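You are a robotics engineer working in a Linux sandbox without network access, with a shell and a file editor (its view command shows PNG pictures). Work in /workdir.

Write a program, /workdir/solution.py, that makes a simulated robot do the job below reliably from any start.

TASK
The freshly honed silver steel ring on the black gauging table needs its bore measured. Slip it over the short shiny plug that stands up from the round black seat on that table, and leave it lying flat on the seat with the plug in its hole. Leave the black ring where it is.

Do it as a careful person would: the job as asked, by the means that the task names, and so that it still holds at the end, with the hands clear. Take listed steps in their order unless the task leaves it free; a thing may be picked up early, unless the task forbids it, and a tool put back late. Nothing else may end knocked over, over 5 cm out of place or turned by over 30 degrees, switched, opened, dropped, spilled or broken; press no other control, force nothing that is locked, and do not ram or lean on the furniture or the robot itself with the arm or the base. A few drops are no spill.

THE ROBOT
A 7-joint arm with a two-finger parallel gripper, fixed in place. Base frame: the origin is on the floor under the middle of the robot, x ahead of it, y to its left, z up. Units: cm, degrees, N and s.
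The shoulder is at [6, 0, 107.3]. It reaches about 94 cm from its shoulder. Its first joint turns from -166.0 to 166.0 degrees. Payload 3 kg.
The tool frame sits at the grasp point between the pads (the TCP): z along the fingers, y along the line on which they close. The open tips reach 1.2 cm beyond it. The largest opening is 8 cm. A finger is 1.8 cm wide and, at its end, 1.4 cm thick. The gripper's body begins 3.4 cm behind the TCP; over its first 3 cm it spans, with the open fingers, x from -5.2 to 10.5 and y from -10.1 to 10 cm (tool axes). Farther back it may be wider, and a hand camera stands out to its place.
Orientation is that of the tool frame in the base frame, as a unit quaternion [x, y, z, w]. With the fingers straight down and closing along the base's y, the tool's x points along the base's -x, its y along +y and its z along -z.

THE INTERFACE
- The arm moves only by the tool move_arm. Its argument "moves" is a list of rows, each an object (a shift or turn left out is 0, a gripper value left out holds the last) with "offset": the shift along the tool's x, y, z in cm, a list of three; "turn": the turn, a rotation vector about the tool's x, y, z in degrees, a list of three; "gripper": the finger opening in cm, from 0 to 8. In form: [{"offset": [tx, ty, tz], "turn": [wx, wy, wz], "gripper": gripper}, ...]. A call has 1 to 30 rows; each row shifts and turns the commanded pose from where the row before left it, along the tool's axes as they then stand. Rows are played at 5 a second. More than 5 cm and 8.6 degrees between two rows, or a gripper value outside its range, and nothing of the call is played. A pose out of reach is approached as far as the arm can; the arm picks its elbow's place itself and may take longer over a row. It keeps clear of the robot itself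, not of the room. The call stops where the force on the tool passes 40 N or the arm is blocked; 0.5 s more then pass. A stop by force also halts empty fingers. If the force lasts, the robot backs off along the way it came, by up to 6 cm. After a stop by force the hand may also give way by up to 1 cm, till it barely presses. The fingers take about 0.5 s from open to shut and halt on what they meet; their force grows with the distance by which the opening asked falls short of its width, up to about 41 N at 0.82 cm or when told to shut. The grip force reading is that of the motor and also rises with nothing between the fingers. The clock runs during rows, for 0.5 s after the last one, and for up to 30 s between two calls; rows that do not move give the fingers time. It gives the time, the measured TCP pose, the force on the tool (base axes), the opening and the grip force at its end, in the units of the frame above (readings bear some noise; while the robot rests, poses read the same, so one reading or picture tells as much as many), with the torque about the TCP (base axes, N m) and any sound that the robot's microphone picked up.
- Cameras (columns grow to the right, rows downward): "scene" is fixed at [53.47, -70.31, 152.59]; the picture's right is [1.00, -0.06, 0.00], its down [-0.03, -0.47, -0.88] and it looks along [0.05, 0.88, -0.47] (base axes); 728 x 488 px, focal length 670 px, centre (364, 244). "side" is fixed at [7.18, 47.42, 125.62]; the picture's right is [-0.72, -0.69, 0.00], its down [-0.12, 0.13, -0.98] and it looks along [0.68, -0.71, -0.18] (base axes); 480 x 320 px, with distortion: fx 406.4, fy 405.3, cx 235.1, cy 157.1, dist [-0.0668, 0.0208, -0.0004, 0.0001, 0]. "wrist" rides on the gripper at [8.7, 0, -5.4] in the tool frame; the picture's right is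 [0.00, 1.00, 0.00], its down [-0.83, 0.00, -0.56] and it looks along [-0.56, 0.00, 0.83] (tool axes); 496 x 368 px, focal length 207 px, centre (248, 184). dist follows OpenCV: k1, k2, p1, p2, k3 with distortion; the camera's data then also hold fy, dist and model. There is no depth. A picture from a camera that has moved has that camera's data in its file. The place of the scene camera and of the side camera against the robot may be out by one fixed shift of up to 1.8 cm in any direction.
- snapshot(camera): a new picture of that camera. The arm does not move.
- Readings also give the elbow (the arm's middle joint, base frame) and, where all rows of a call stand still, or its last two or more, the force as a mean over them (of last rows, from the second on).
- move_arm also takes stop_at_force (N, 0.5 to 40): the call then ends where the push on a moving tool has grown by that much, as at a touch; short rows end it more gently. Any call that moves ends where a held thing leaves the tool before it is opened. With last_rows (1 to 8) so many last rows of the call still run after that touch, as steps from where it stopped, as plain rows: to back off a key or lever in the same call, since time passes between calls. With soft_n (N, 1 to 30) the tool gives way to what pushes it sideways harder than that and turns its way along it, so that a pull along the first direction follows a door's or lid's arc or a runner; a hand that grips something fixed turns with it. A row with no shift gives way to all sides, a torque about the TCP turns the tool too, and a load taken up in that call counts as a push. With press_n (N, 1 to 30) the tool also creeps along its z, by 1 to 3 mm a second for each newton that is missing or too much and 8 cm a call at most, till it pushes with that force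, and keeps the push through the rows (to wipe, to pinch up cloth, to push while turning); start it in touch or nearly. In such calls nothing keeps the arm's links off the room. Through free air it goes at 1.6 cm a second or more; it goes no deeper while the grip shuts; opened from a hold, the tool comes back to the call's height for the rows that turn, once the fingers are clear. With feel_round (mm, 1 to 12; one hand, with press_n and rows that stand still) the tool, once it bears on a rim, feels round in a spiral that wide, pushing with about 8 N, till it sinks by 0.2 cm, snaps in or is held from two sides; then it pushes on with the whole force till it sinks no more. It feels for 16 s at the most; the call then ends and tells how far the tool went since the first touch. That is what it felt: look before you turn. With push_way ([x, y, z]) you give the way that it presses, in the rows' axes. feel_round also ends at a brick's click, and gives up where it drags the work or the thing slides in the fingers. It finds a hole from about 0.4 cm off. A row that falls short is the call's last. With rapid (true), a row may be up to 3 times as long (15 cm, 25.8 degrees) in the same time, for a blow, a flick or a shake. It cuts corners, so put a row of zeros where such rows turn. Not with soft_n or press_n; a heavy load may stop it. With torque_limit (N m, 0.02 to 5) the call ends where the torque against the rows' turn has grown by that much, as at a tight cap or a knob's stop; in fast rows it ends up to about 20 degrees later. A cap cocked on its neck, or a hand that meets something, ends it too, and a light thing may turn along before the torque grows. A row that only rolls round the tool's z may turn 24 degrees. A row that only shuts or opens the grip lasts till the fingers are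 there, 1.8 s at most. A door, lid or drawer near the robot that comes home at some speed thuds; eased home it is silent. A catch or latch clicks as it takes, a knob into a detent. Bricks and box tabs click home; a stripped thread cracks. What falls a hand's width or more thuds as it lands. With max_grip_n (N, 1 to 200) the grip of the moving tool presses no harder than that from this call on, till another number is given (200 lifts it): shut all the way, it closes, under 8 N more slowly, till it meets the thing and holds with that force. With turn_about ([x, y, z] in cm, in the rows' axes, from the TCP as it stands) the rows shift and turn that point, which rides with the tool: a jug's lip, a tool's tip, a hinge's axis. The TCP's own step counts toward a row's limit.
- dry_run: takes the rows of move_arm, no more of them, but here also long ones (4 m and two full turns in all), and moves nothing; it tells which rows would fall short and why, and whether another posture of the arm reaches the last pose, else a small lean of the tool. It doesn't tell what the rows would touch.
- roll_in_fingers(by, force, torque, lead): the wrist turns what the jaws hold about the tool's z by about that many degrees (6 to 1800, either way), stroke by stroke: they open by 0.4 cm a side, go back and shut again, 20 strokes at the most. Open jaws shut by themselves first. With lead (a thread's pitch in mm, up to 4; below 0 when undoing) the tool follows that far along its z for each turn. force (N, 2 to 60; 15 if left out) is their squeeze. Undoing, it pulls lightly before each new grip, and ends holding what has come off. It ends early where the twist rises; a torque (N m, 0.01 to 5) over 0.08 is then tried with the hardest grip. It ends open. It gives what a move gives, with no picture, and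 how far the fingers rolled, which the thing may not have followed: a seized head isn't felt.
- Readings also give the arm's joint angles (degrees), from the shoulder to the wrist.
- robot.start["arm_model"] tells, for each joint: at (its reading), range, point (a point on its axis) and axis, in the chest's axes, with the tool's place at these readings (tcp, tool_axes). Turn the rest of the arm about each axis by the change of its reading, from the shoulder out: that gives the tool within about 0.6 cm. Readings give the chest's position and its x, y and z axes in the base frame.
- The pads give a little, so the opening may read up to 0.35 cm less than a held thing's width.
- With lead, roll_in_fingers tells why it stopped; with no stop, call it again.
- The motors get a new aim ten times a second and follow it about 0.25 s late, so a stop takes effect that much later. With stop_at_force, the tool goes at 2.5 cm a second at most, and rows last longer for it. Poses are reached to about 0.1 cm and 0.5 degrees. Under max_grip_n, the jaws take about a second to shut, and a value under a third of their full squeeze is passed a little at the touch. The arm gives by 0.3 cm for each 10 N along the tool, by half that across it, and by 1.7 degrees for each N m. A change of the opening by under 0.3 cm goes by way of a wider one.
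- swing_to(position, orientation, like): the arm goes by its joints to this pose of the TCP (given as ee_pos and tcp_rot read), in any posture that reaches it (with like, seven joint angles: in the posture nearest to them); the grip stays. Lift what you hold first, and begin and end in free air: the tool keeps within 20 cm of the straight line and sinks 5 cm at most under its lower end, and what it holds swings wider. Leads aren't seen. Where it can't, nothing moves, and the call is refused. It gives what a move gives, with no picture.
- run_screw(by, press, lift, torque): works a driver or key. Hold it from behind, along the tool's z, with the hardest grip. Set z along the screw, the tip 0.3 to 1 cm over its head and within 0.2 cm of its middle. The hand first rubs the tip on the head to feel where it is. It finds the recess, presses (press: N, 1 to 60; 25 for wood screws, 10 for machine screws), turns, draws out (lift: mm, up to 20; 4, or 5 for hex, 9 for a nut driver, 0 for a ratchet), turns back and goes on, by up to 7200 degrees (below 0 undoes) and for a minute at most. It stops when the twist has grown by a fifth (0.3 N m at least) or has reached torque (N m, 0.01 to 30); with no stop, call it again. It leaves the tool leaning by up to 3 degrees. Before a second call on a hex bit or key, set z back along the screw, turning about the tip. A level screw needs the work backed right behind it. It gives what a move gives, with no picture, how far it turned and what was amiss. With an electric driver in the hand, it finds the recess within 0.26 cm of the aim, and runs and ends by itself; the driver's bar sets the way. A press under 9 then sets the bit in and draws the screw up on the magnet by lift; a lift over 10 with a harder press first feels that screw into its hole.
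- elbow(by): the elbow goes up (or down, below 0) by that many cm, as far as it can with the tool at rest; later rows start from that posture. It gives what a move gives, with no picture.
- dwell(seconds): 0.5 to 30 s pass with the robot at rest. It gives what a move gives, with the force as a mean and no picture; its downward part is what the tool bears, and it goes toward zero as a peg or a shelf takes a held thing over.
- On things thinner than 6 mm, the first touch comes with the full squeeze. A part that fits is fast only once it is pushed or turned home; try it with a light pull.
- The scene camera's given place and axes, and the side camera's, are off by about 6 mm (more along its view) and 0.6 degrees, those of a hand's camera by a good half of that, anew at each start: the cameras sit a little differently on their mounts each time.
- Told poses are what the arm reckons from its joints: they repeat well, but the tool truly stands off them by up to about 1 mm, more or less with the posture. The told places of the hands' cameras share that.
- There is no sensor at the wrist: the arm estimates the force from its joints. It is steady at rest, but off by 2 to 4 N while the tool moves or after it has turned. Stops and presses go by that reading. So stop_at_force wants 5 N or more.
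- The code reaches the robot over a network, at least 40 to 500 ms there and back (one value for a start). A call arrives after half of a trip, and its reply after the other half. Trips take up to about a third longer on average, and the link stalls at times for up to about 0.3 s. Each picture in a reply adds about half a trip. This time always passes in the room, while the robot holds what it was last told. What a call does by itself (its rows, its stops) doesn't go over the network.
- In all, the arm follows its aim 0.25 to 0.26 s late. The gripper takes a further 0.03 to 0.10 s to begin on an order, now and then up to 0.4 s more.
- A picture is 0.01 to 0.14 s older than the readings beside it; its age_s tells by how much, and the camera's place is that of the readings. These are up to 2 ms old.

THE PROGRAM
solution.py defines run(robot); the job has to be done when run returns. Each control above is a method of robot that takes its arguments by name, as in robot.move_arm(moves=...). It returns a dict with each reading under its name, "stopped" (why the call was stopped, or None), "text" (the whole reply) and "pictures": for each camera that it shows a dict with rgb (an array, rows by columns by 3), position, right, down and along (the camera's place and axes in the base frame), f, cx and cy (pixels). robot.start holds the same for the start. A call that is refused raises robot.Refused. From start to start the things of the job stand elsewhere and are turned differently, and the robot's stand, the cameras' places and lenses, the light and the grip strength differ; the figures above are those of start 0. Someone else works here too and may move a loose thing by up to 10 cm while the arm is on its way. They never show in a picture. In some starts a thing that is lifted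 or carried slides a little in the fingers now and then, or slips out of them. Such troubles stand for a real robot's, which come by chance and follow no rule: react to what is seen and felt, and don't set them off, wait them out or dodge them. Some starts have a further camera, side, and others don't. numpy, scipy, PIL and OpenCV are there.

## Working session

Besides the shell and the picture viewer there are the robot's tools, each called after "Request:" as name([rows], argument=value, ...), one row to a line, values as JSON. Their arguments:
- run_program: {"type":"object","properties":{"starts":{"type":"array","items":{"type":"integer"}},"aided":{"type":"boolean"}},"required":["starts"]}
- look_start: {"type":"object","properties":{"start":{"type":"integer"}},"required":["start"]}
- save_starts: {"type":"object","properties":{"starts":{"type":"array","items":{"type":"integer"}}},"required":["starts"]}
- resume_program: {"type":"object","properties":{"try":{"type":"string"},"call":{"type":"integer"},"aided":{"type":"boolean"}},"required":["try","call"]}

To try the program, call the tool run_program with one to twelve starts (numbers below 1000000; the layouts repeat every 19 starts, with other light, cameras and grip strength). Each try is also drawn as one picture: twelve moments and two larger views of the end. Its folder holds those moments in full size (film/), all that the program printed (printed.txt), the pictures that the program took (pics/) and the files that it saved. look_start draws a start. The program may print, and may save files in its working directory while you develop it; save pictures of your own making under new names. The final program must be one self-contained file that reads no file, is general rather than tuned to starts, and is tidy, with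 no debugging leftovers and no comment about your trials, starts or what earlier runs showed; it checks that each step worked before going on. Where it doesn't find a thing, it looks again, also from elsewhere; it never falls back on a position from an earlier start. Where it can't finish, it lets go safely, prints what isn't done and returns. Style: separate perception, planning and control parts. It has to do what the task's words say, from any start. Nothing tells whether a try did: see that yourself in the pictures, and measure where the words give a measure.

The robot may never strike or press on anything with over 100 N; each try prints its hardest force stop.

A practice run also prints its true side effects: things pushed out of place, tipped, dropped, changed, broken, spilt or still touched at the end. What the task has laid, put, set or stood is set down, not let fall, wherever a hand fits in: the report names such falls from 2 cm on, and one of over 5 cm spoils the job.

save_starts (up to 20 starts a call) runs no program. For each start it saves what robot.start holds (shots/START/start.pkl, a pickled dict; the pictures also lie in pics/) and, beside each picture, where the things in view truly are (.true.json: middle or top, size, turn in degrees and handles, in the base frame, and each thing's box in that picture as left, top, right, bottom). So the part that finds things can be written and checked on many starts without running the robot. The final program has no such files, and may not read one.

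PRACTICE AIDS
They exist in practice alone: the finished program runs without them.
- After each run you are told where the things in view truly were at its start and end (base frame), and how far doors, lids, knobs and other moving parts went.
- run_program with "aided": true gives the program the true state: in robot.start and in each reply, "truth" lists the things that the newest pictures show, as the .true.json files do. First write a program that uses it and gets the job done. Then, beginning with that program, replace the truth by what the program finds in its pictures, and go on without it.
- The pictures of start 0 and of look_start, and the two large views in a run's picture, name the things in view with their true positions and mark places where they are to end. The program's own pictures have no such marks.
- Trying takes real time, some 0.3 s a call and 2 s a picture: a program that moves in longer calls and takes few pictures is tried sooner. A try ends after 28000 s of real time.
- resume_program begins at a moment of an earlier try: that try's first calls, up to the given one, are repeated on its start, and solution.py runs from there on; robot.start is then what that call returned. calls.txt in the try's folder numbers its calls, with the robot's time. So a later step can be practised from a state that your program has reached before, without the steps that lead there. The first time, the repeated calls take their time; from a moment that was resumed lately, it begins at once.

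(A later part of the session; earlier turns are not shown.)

View /tmp/m0.png

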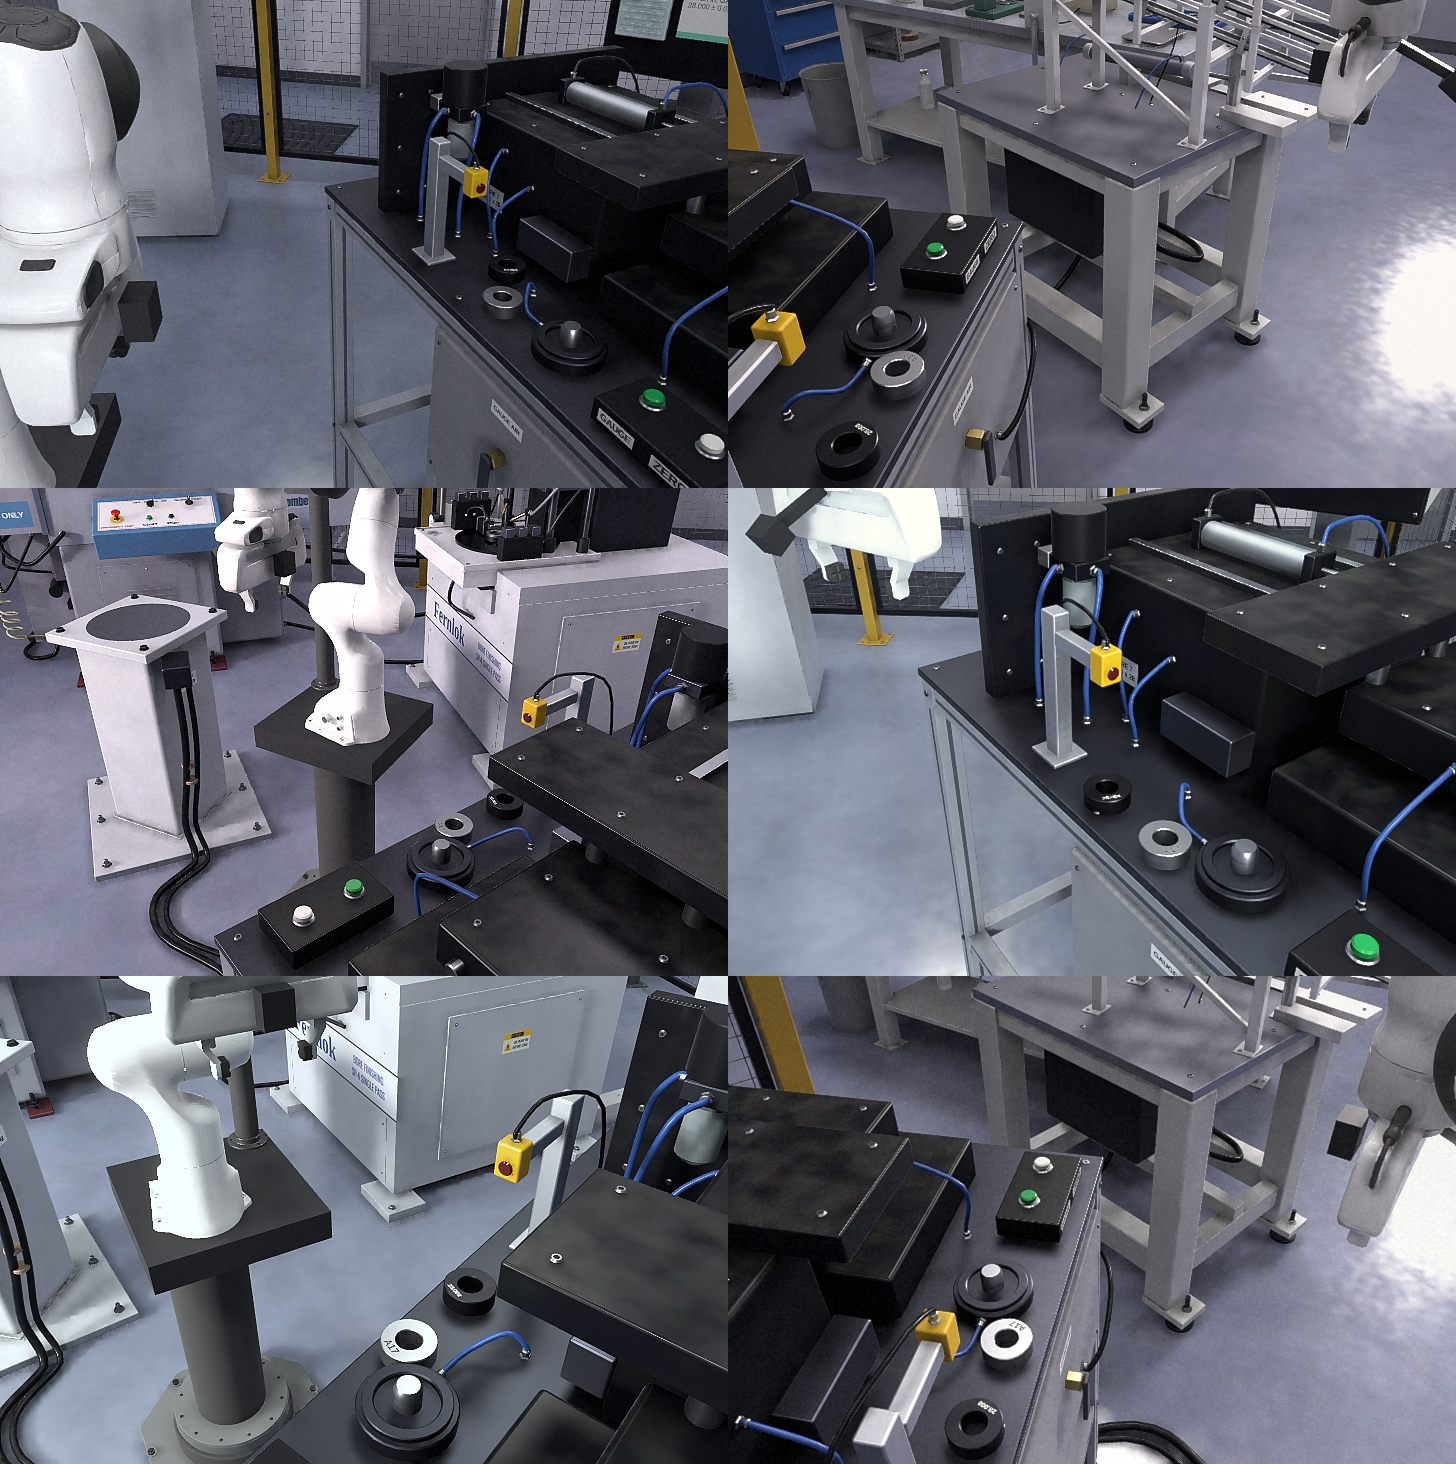

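View /tmp/m6.png

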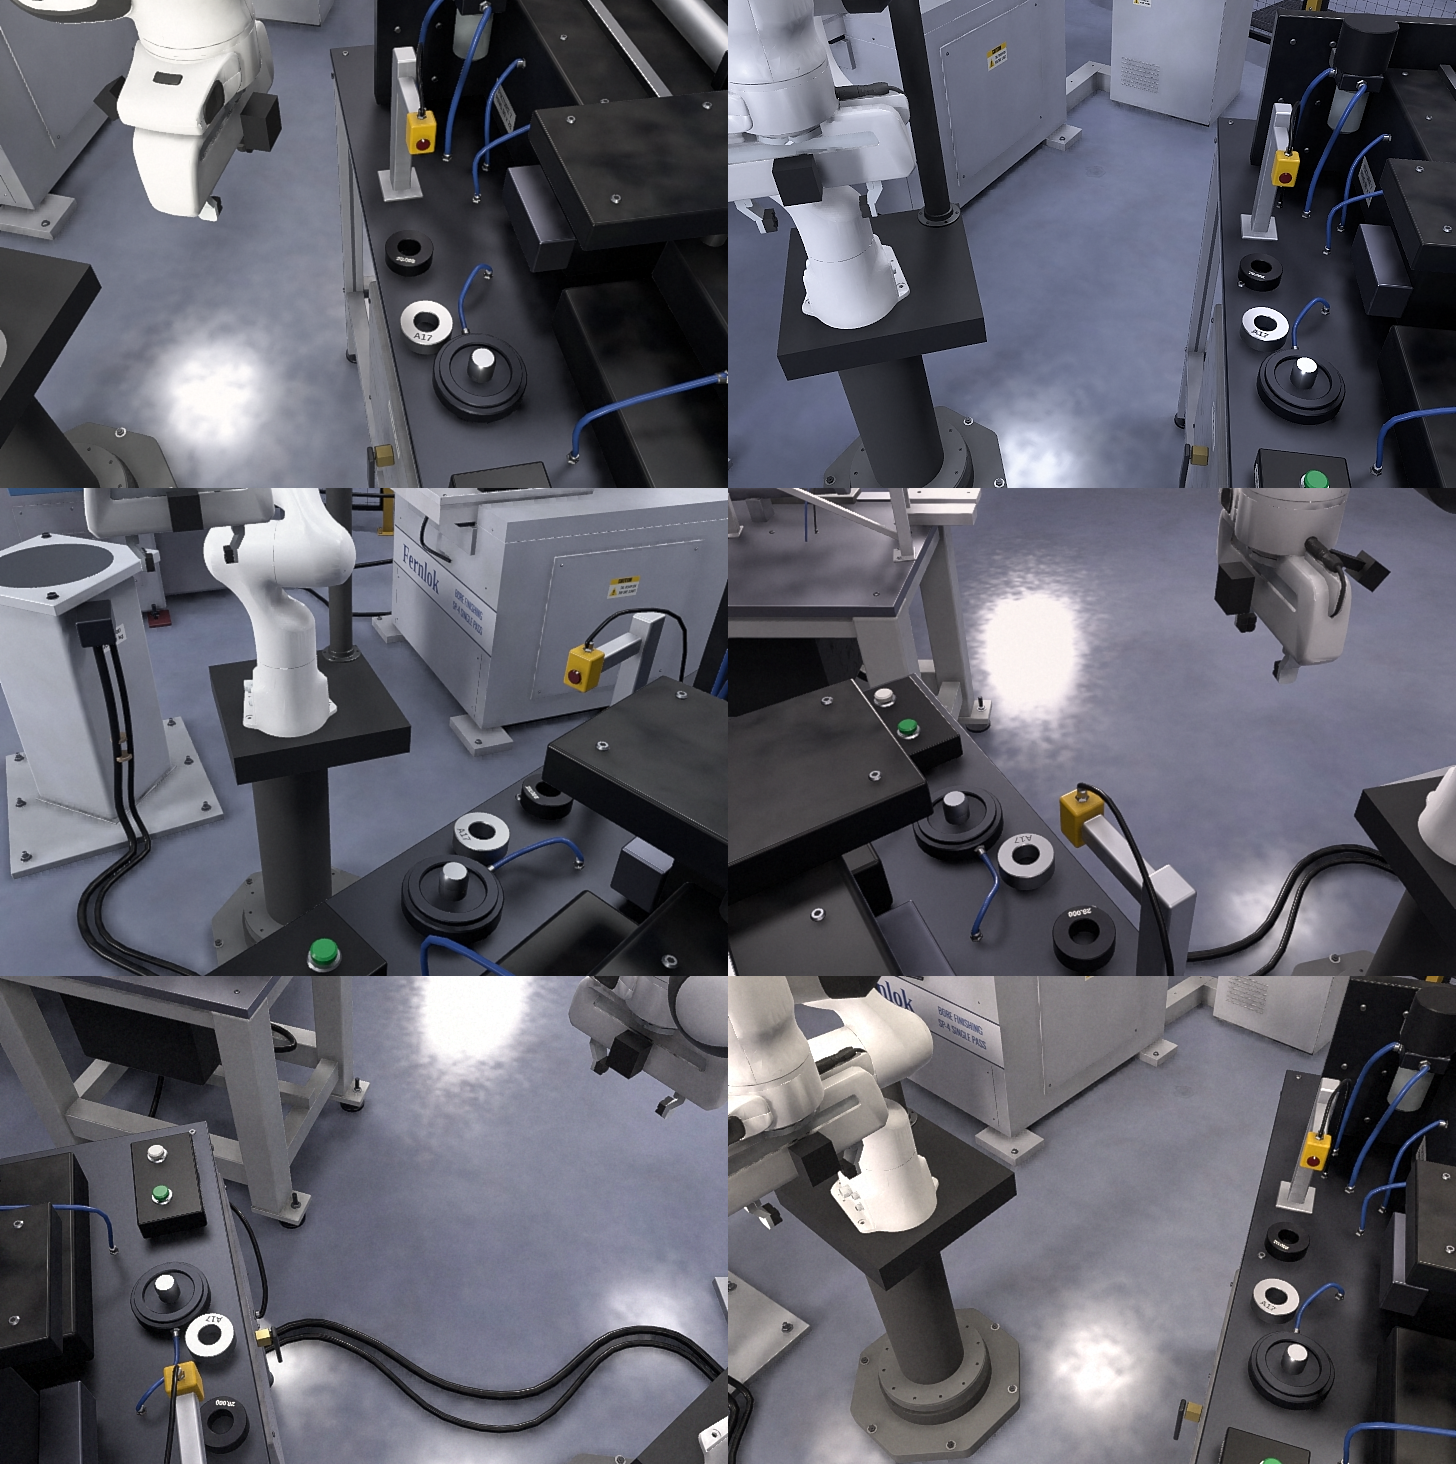

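View /tmp/m12.png

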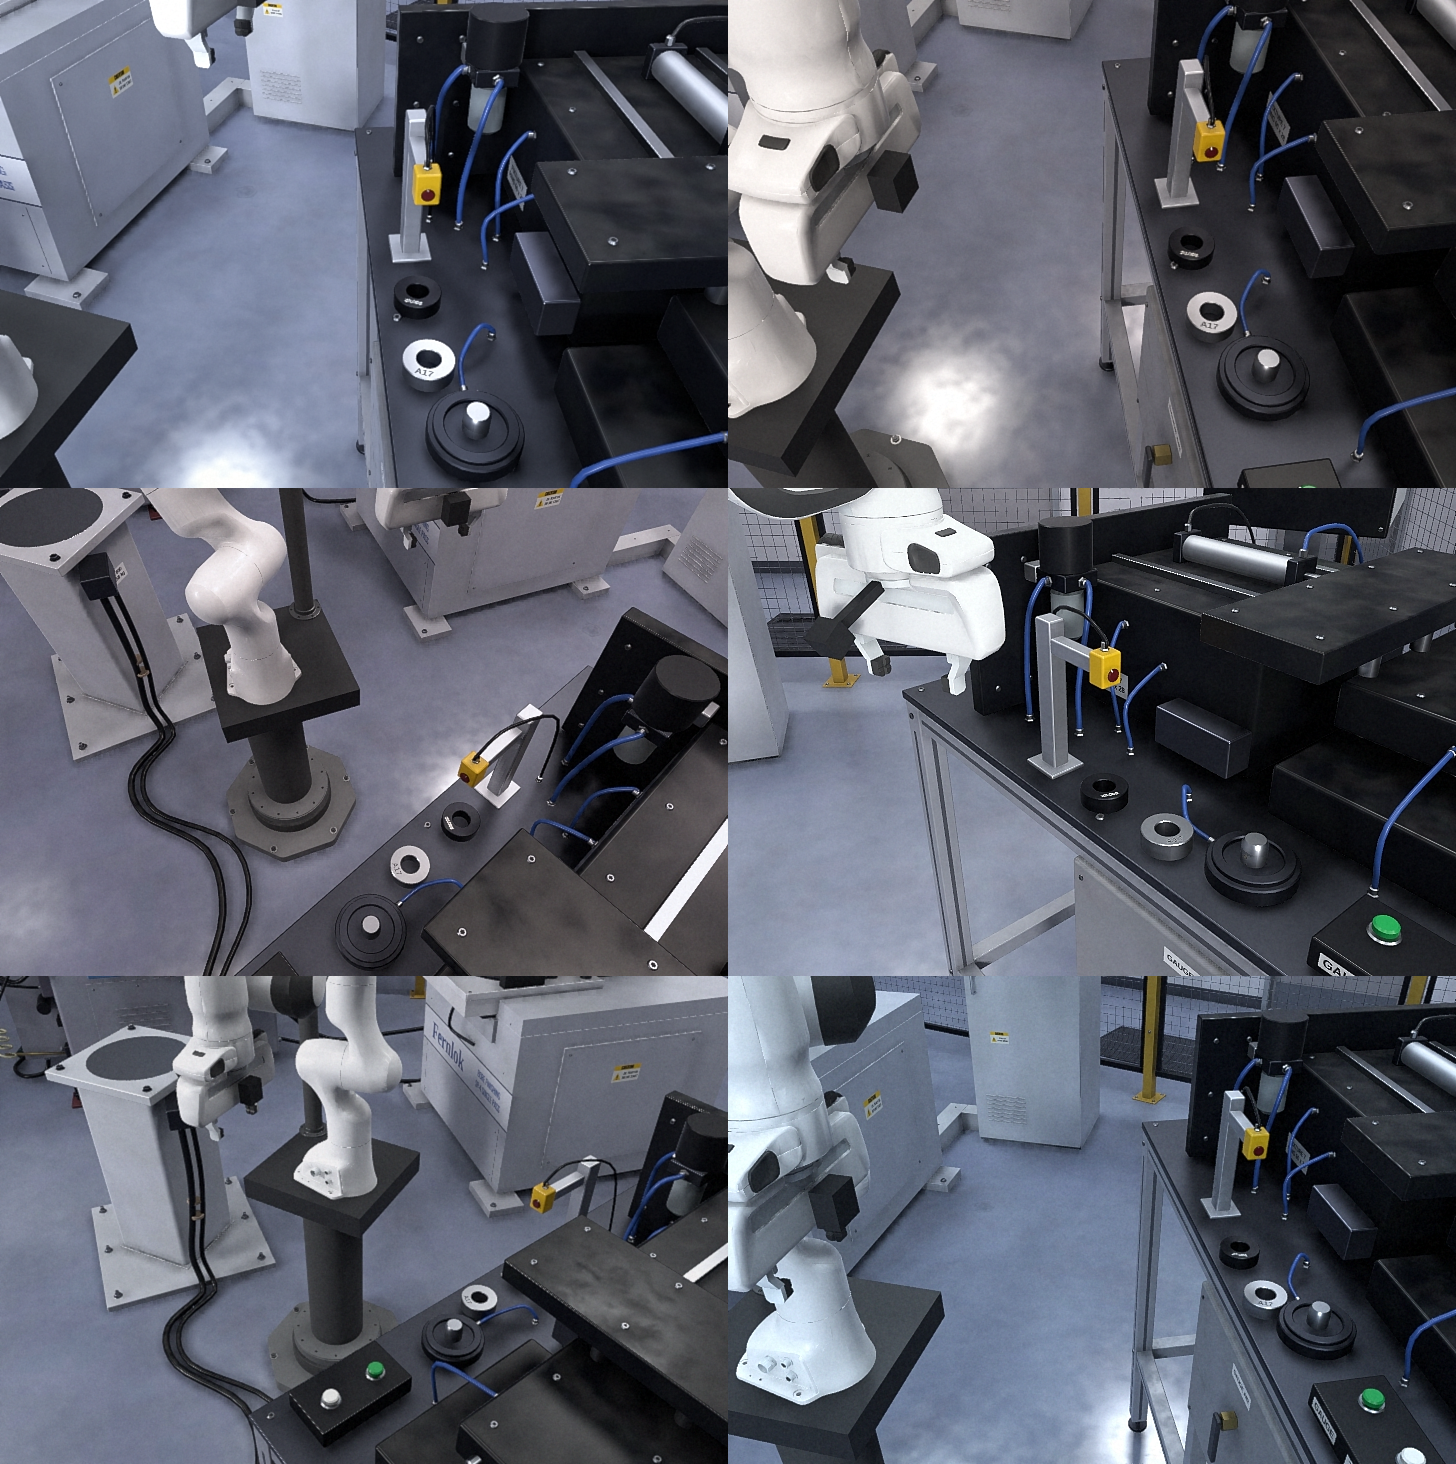

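```bash
mkdir -p /workdir/dev; cd /workdir; cat > dev/common.py <<'E'
import pickle,json,numpy as np,cv2
def load(i):
    d=pickle.load(open(f'/workdir/shots/{i}/start.pkl','rb'))
    t={x['name']:x for x in json.load(open(f'/workdir/shots/{i}/pics/000_scene.true.json'))['things']}
    return d,t
def proj(p,P):
    P=np.asarray(P,float)-p['position']
    z=P@p['along'];x=P@p['right']/z;y=P@p['down']/z
    if 'dist' in p:
        k1,k2,p1,p2,k3=p['dist'];r=x*x+y*y;g=1+k1*r+k2*r*r+k3*r**3
        x,y=x*g+2*p1*x*y+p2*(r+2*x*x),y*g+p1*(r+2*y*y)+2*p2*x*y
    return np.stack([p['cx']+p['f']*x,p['cy']+p.get('fy',p['f'])*y],-1)
def frame(t):
    n=t['air gauge nest'];a=np.radians(n['yaw'])
    R=np.array([[np.cos(a),-np.sin(a),0],[np.sin(a),np.cos(a),0],[0,0,1]])
    return R,np.array(n['top'][:2]+[0])
def gamma(im,g=0.55): return (255*(im/255.)**g).astype(np.uint8)
E
cat > dev/crop.py <<'E'
from common import *
from PIL import Image
tiles=[]
for i in [3,4,6,12,13,15]:
    d,t=load(i);p=d['pictures']['scene']
    u,v=proj(p,(np.array(t['air gauge nest']['top'])+t['honed ring']['centre'])/2).astype(int)
    c=cv2.getRectSubPix(p['rgb'],(170,170),(float(u),float(v)))
    tiles.append(cv2.resize(gamma(c,.7),None,fx=3,fy=3,interpolation=cv2.INTER_CUBIC))
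Image.fromarray(np.vstack([np.hstack(tiles[:3]),np.hstack(tiles[3:])])).save('/tmp/a.png')
E
cd dev; python3 crop.py
```

```text
(no output)
```

View /tmp/a.png

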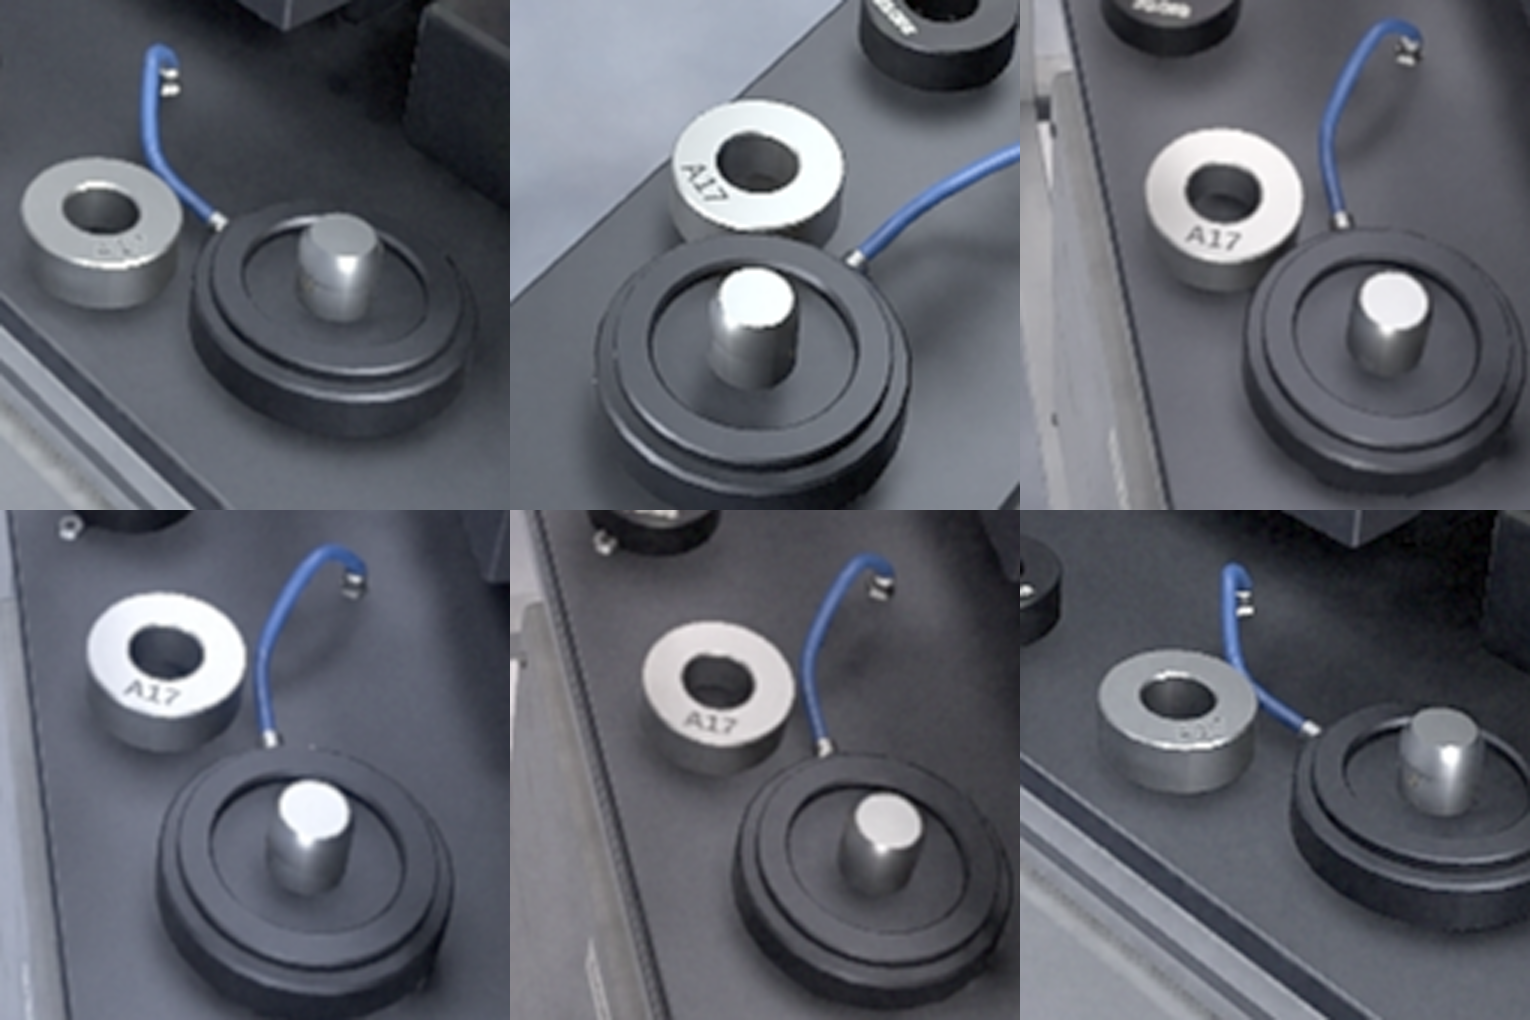

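```bash
cd /workdir/dev; cat > tri.py <<'E'
from common import *
def tri(obs):
    A=np.zeros((3,3));b=np.zeros(3);L=[]
    for i,(u,v) in obs.items():
        d,t=load(i);p=d['pictures']['scene'];R,o=frame(t)
        r=p['along']+p['right']*(u-p['cx'])/p['f']+p['down']*(v-p['cy'])/p['f'];r/=np.linalg.norm(r)
        # correct by ring box centre
        bx=t['honed ring']['box'];c=np.array(t['honed ring']['centre'])
        r=R.T@r;c0=R.T@(p['position']-o)
        M=np.eye(3)-np.outer(r,r);A+=M;b+=M@c0;L.append((M,c0))
    X=np.linalg.solve(A,b);return X.round(1),[round(float(np.linalg.norm(M@(X-c))),1) for M,c in L]
F={'plate left top':{3:(475,120),6:(531,113),12:(536,158),13:(587,122),15:(474,127),4:(498,299),8:(546,260)},
'plate right top':{3:(568,172),6:(586,217),12:(575,262),15:(590,172),14:(423,440)},
'yellow':{0:(476,182),1:(50,338),3:(378,178),4:(513,183),6:(421,132),7:(558,168),12:(426,185),9:(353,328),10:(184,405),14:(473,281),15:(377,180)},
'green':{0:(653,396),1:(206,249),2:(353,398),3:(635,458),5:(300,220),8:(323,462),9:(179,239),10:(161,216),15:(657,438)},
'white':{0:(711,442),1:(227,219),2:(302,426),5:(314,187),9:(155,206),10:(156,175)},
'plugtop':{0:(571,326),1:(154,312),2:(440,357),3:(516,357),4:(408,410),5:(263,294),6:(483,357),7:(578,366),8:(453,383),9:(226,311),10:(165,305),12:(478,411),14:(371,435),15:(526,351)},
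'hose end':{1:(59,415),4:(526,377),6:(487,273),8:(579,376),9:(248,448),12:(490,335)},
'post foot':{0:(434,256),3:(331,265),6:(401,185),7:(531,226),12:(409,246),14:(499,305),15:(326,276)},
'post top':{0:(440,140),3:(326,120),4:(571,123),6:(403,52),7:(554,108),9:(447,392),12:(416,115),14:(527,224)},
}
for k,o in F.items(): print(k,*tri(o))
for i in range(19):
    d,t=load(i);R,o=frame(t);p=d['pictures']['scene'];b=t['honed ring']['box']
    print(i,(R.T@(np.array(t['honed ring']['centre'])-o)).round(1),'robot',(R.T@(np.array([6,0,0])-o)).round(1),'tcp',(R.T@(np.array(d['ee_pos'])-o)).round(1),'cam',(R.T@(p['position']-o)).round(0),(proj(p,t['honed ring']['centre'])-[(b[0]+b[2])/2,(b[1]+b[3])/2]).round(1))
E
python3 tri.py
```

```text
plate left top [ -0.    9.8 120.2] [4.8, 3.2, 3.4, 3.3, 2.5, 8.5, 6.6]
plate right top [  5.9   3.3 118.6] [3.2, 1.1, 1.1, 1.2, 2.0]
yellow [-10.6  17.6 113.8] [0.8, 0.2, 1.8, 0.4, 1.1, 0.5, 0.9, 0.2, 0.4, 1.0, 0.7]
green [  4.3 -14.2 100.7] [0.5, 0.2, 1.7, 1.2, 0.6, 1.2, 0.1, 0.2, 1.4]
white [  7.3 -21.3 100.7] [0.4, 0.3, 1.6, 0.8, 0.5, 0.1]
plugtop [ -0.2  -0.3 100.5] [1.0, 0.1, 1.8, 1.7, 0.6, 0.6, 1.2, 0.5, 1.4, 0.3, 0.1, 0.6, 1.2, 0.9]
hose end [-0.9 14.2 96.5] [0.1, 0.5, 1.3, 1.0, 0.3, 0.8]
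post foot [-14.4  28.9  95. ] [0.7, 1.8, 1.2, 0.3, 1.5, 1.8, 0.9]
post top [-14.8  28.  116.5] [0.6, 1.5, 0.7, 1.1, 0.6, 0.7, 0.8, 1.0]
0 [-6.4 11.4 96.6] robot [-80.1  -1.4   0. ] tcp [-51.1 -27.6 116.4] cam [-33. -72. 153.] [5.5 2.5]
1 [-6.6  4.3 96.6] robot [-75.1  -1.4   0. ] tcp [-42.6 -34.4 121.9] cam [-56.  40. 150.] [-3.7  3.9]
2 [-6.6  4.6 96.6] robot [-76.9   7.8   0. ] tcp [-45.6 -16.9 123.5] cam [ 70. -28. 164.] [-10.6   1.3]
3 [-6.7  5.9 96.6] robot [-82.    7.8   0. ] tcp [-35.2  23.9 123.8] cam [-29. -47. 148.] [12.9 -2.4]
4 [-6.7  4.2 96.6] robot [-70.1  -1.4   0. ] tcp [-28.3  -1.  121.6] cam [ 34. -22. 149.] [3.2 0.5]
5 [-6.6  5.8 96.6] robot [-75.1  -1.4   0. ] tcp [-37.8 -12.7 119. ] cam [-42.  41. 159.] [-6.6  5.6]
6 [-6.6  4.9 96.6] robot [-75.1  -1.4   0. ] tcp [-26.2   3.3 117.9] cam [ -2. -40. 160.] [-8.3 -6.2]
7 [-6.6  6.7 96.6] robot [-76.9  -0.6   0. ] tcp [-45.9 -23.9 120.5] cam [  4. -57. 160.] [ 0.1 -2.4]
8 [-6.6  6.4 96.6] robot [-70.1  -1.4   0. ] tcp [-37.5 -18.1 120. ] cam [ 39. -23. 148.] [11.3 12.2]
9 [-6.6  7.4 96.6] robot [-75.1  -1.4   0. ] tcp [-32.2   2.7 117.3] cam [ -3.  54. 153.] [-2.5  5.5]
10 [-6.6  5.2 96.6] robot [-81.9   7.8   0. ] tcp [-54.1 -21.8 119.4] cam [-30.  40. 172.] [-0.5  2.1]
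11 [-6.6  7.8 96.6] robot [-80.1  -1.4   0. ] tcp [-44.5 -29.4 120.2] cam [ 10. -49. 168.] [2.8 0.6]
12 [-6.6  7.4 96.6] robot [-70.1  -1.4   0. ] tcp [-35.7  22.2 125.4] cam [  1. -43. 154.] [8.2 0.7]
13 [-6.6  6.7 96.6] robot [-70.1  -1.4   0. ] tcp [-37.8  -8.3 119. ] cam [ -7. -44. 162.] [-9.  -3.9]
14 [-6.6  8.8 96.6] robot [-70.1  -1.4   0. ] tcp [-45.9  28.3 124. ] cam [ 18.  -8. 172.] [ 0.9 -7.9]
15 [-6.6  7.5 96.6] robot [-76.9   2.8   0. ] tcp [-31.4  15.2 117.1] cam [-31. -48. 145.] [-8.9  2.7]
16 [-6.7  7.3 96.6] robot [-76.9   2.8   0. ] tcp [-34.9 -27.2 121.4] cam [ 63. -32. 178.] [-4. -2.]
17 [-6.7  4.2 96.6] robot [-75.1  -1.4   0. ] tcp [-50.4 -28.6 120.7] cam [-14. -71. 158.] [0.9 5. ]
18 [-6.7  4.2 96.6] robot [-75.1  -1.4   0. ] tcp [-37.2 -32.2 125. ] cam [-12. -60. 169.] [9.5 4.8]
```

```bash
cd /workdir/dev; cat > ortho.py <<'E'
from common import *
from PIL import Image
import sys
def ortho(i,z,s=6):
    d,t=load(i);p=d['pictures']['scene'];R,o=frame(t)
    xs=np.arange(35,-30,-1/s);ys=np.arange(45,-35,-1/s)
    X,Y=np.meshgrid(xs,ys,indexing='ij');P=np.stack([X,Y,0*X+z],-1)@R.T+o
    b=t['honed ring']['box'];sh=(proj(p,t['honed ring']['centre'])-[(b[0]+b[2])/2,(b[1]+b[3])/2])
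    uv=(proj(p,P)-sh).astype(np.float32)
    im=gamma(cv2.remap(p['rgb'],uv[...,0],uv[...,1],cv2.INTER_LINEAR)).copy()
    for x in range(-30,36,10):
        for y in range(-30,46,10): cv2.circle(im,(int((45-y)*s),int((35-x)*s)),2,(255,0,0) if (x or y) else (0,255,0),-1)
    cv2.putText(im,f'{i} z={z}',(5,15),0,.5,(255,255,0))
    return im
z=float(sys.argv[1]);T=[ortho(i,z) for i in [0,3,4,14,2,5,9,12,16]]
Image.fromarray(np.vstack([np.hstack(T[k:k+3]) for k in (0,3,6)])).save(sys.argv[2])
E
python3 ortho.py 95.5 /tmp/a.png; python3 ortho.py 118 /tmp/b.png
```

```text
(no output)
```

View /tmp/a.png

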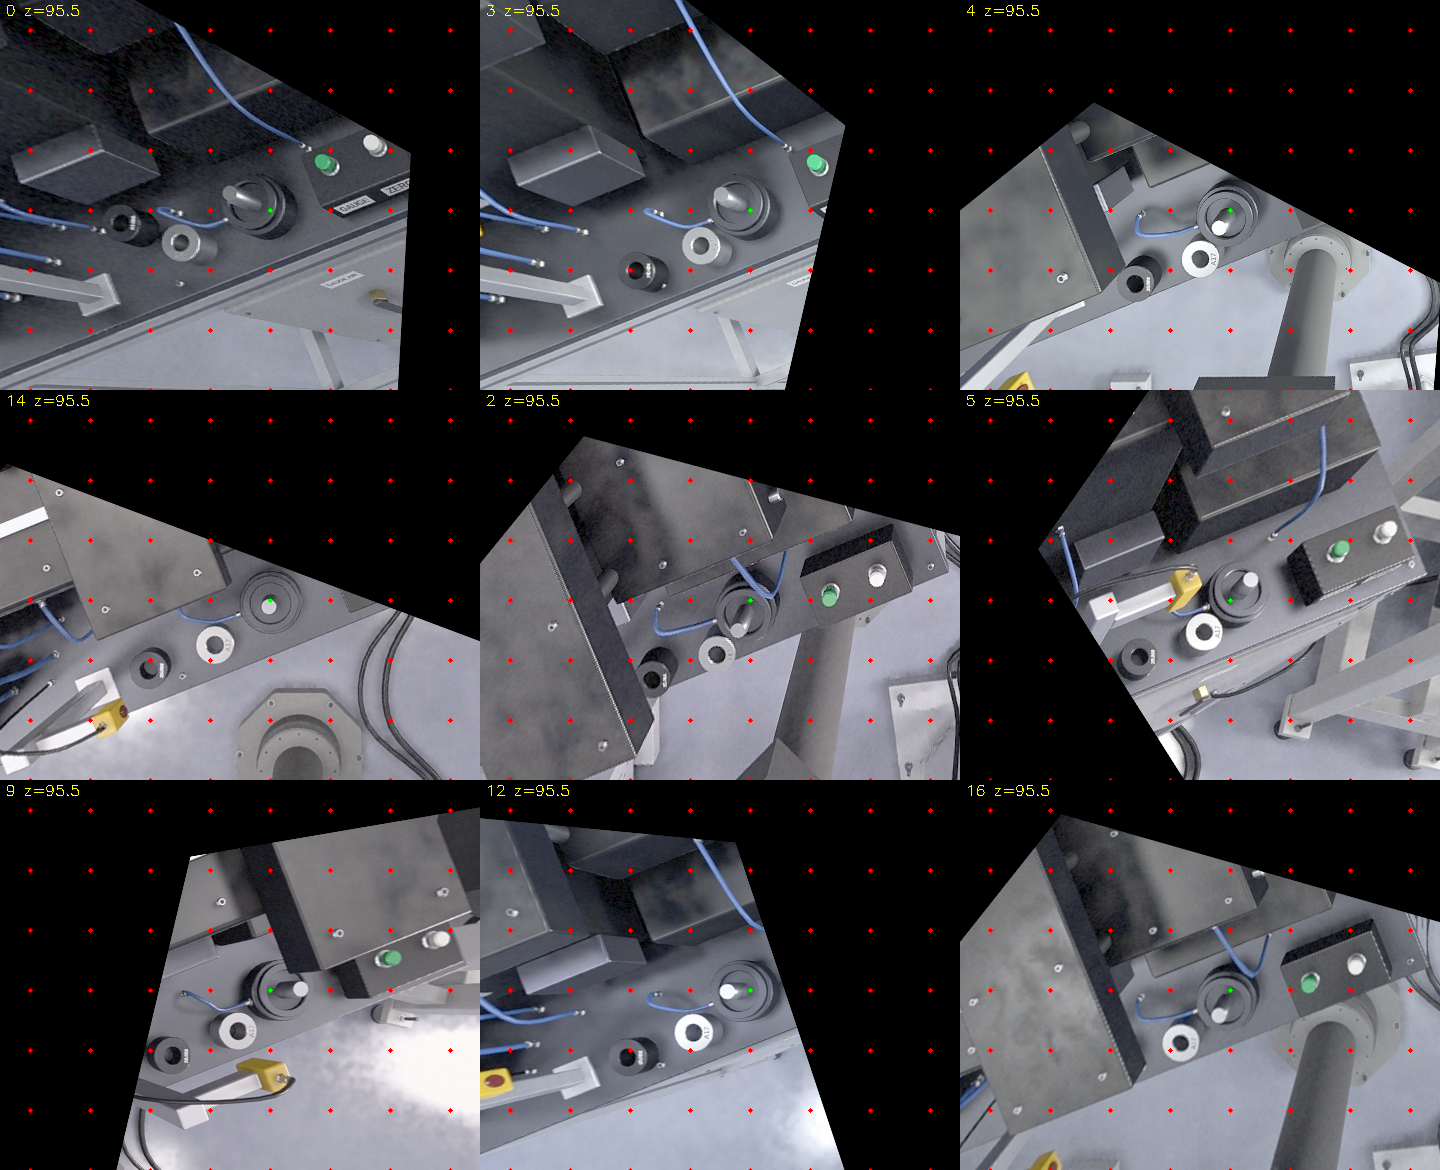

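View /tmp/b.png

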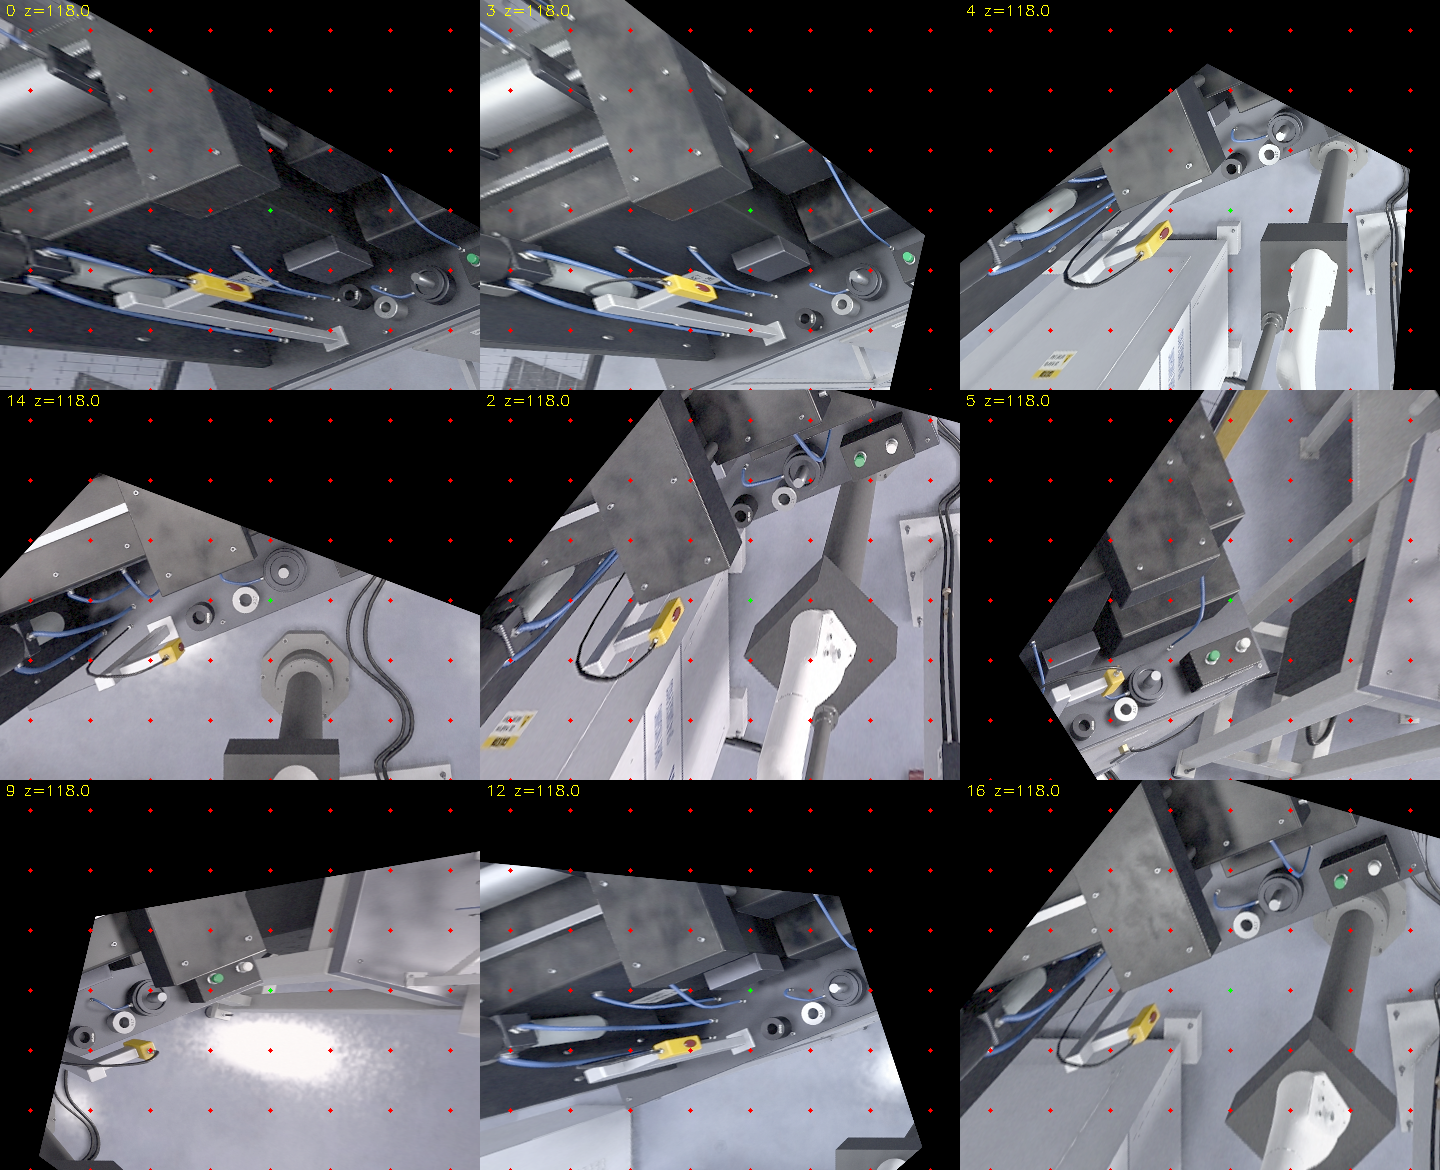

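```bash
cd /workdir; cat > solution.py <<'E'
import numpy as np, pickle
from scipy.spatial.transform import Rotation as Rot

def tool(yaw,tilt):
    return (Rot.from_euler('z',yaw,degrees=True)*Rot.from_euler('y',-tilt,degrees=True)*Rot.from_quat([0,1,0,0]))

def run(robot):
    s=robot.start; log=[]
    T={t['name']:t for t in s['truth']}
    n=T['air gauge nest']; yaw=n['yaw']; o=np.array(n['top']); Rz=Rot.from_euler('z',yaw,degrees=True)
    st={'r':s}
    def goto(p,R,**k):
        r=st['r'];p0=np.array(r['ee_pos']);R0=Rot.from_quat(r['tcp_rot'])
        w=(R0.inv()*R).as_rotvec(degrees=True)
        N=int(max(np.linalg.norm(p-p0)/3.5,np.linalg.norm(w)/6))+1
        rows=[];Rc=R0
        for i in range(N):
            rows.append({'offset':Rc.inv().apply((p-p0)/N).tolist(),'turn':(w/N).tolist()})
            Rc=Rc*Rot.from_rotvec(w/N,degrees=True)
        r=robot.move_arm(moves=rows,**k);st['r']=r
        print(r['text'],list(r['pictures']),list(r),'want',p.round(2),R.as_quat().round(4))
        log.append(r)
        return r
    for d,y,t in [((-28,0,18),0,15),((-18,0,14),0,10),((-12,-2,10),0,15),((-8,-2,12),0,10),((-8,-2,8),20,15),((-1,-1,10),0,18),((0,0,6),0,18),((-20,0,10),0,15),((-22,5,14),10,50)]:
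        r=goto(o+Rz.apply(d),tool(yaw+y,t))
        if 'wrist' not in r['pictures']:
            log.append(robot.snapshot(camera='wrist'))
    pickle.dump(log,open('log.pkl','wb'))
E
```

```text
(no output)
```

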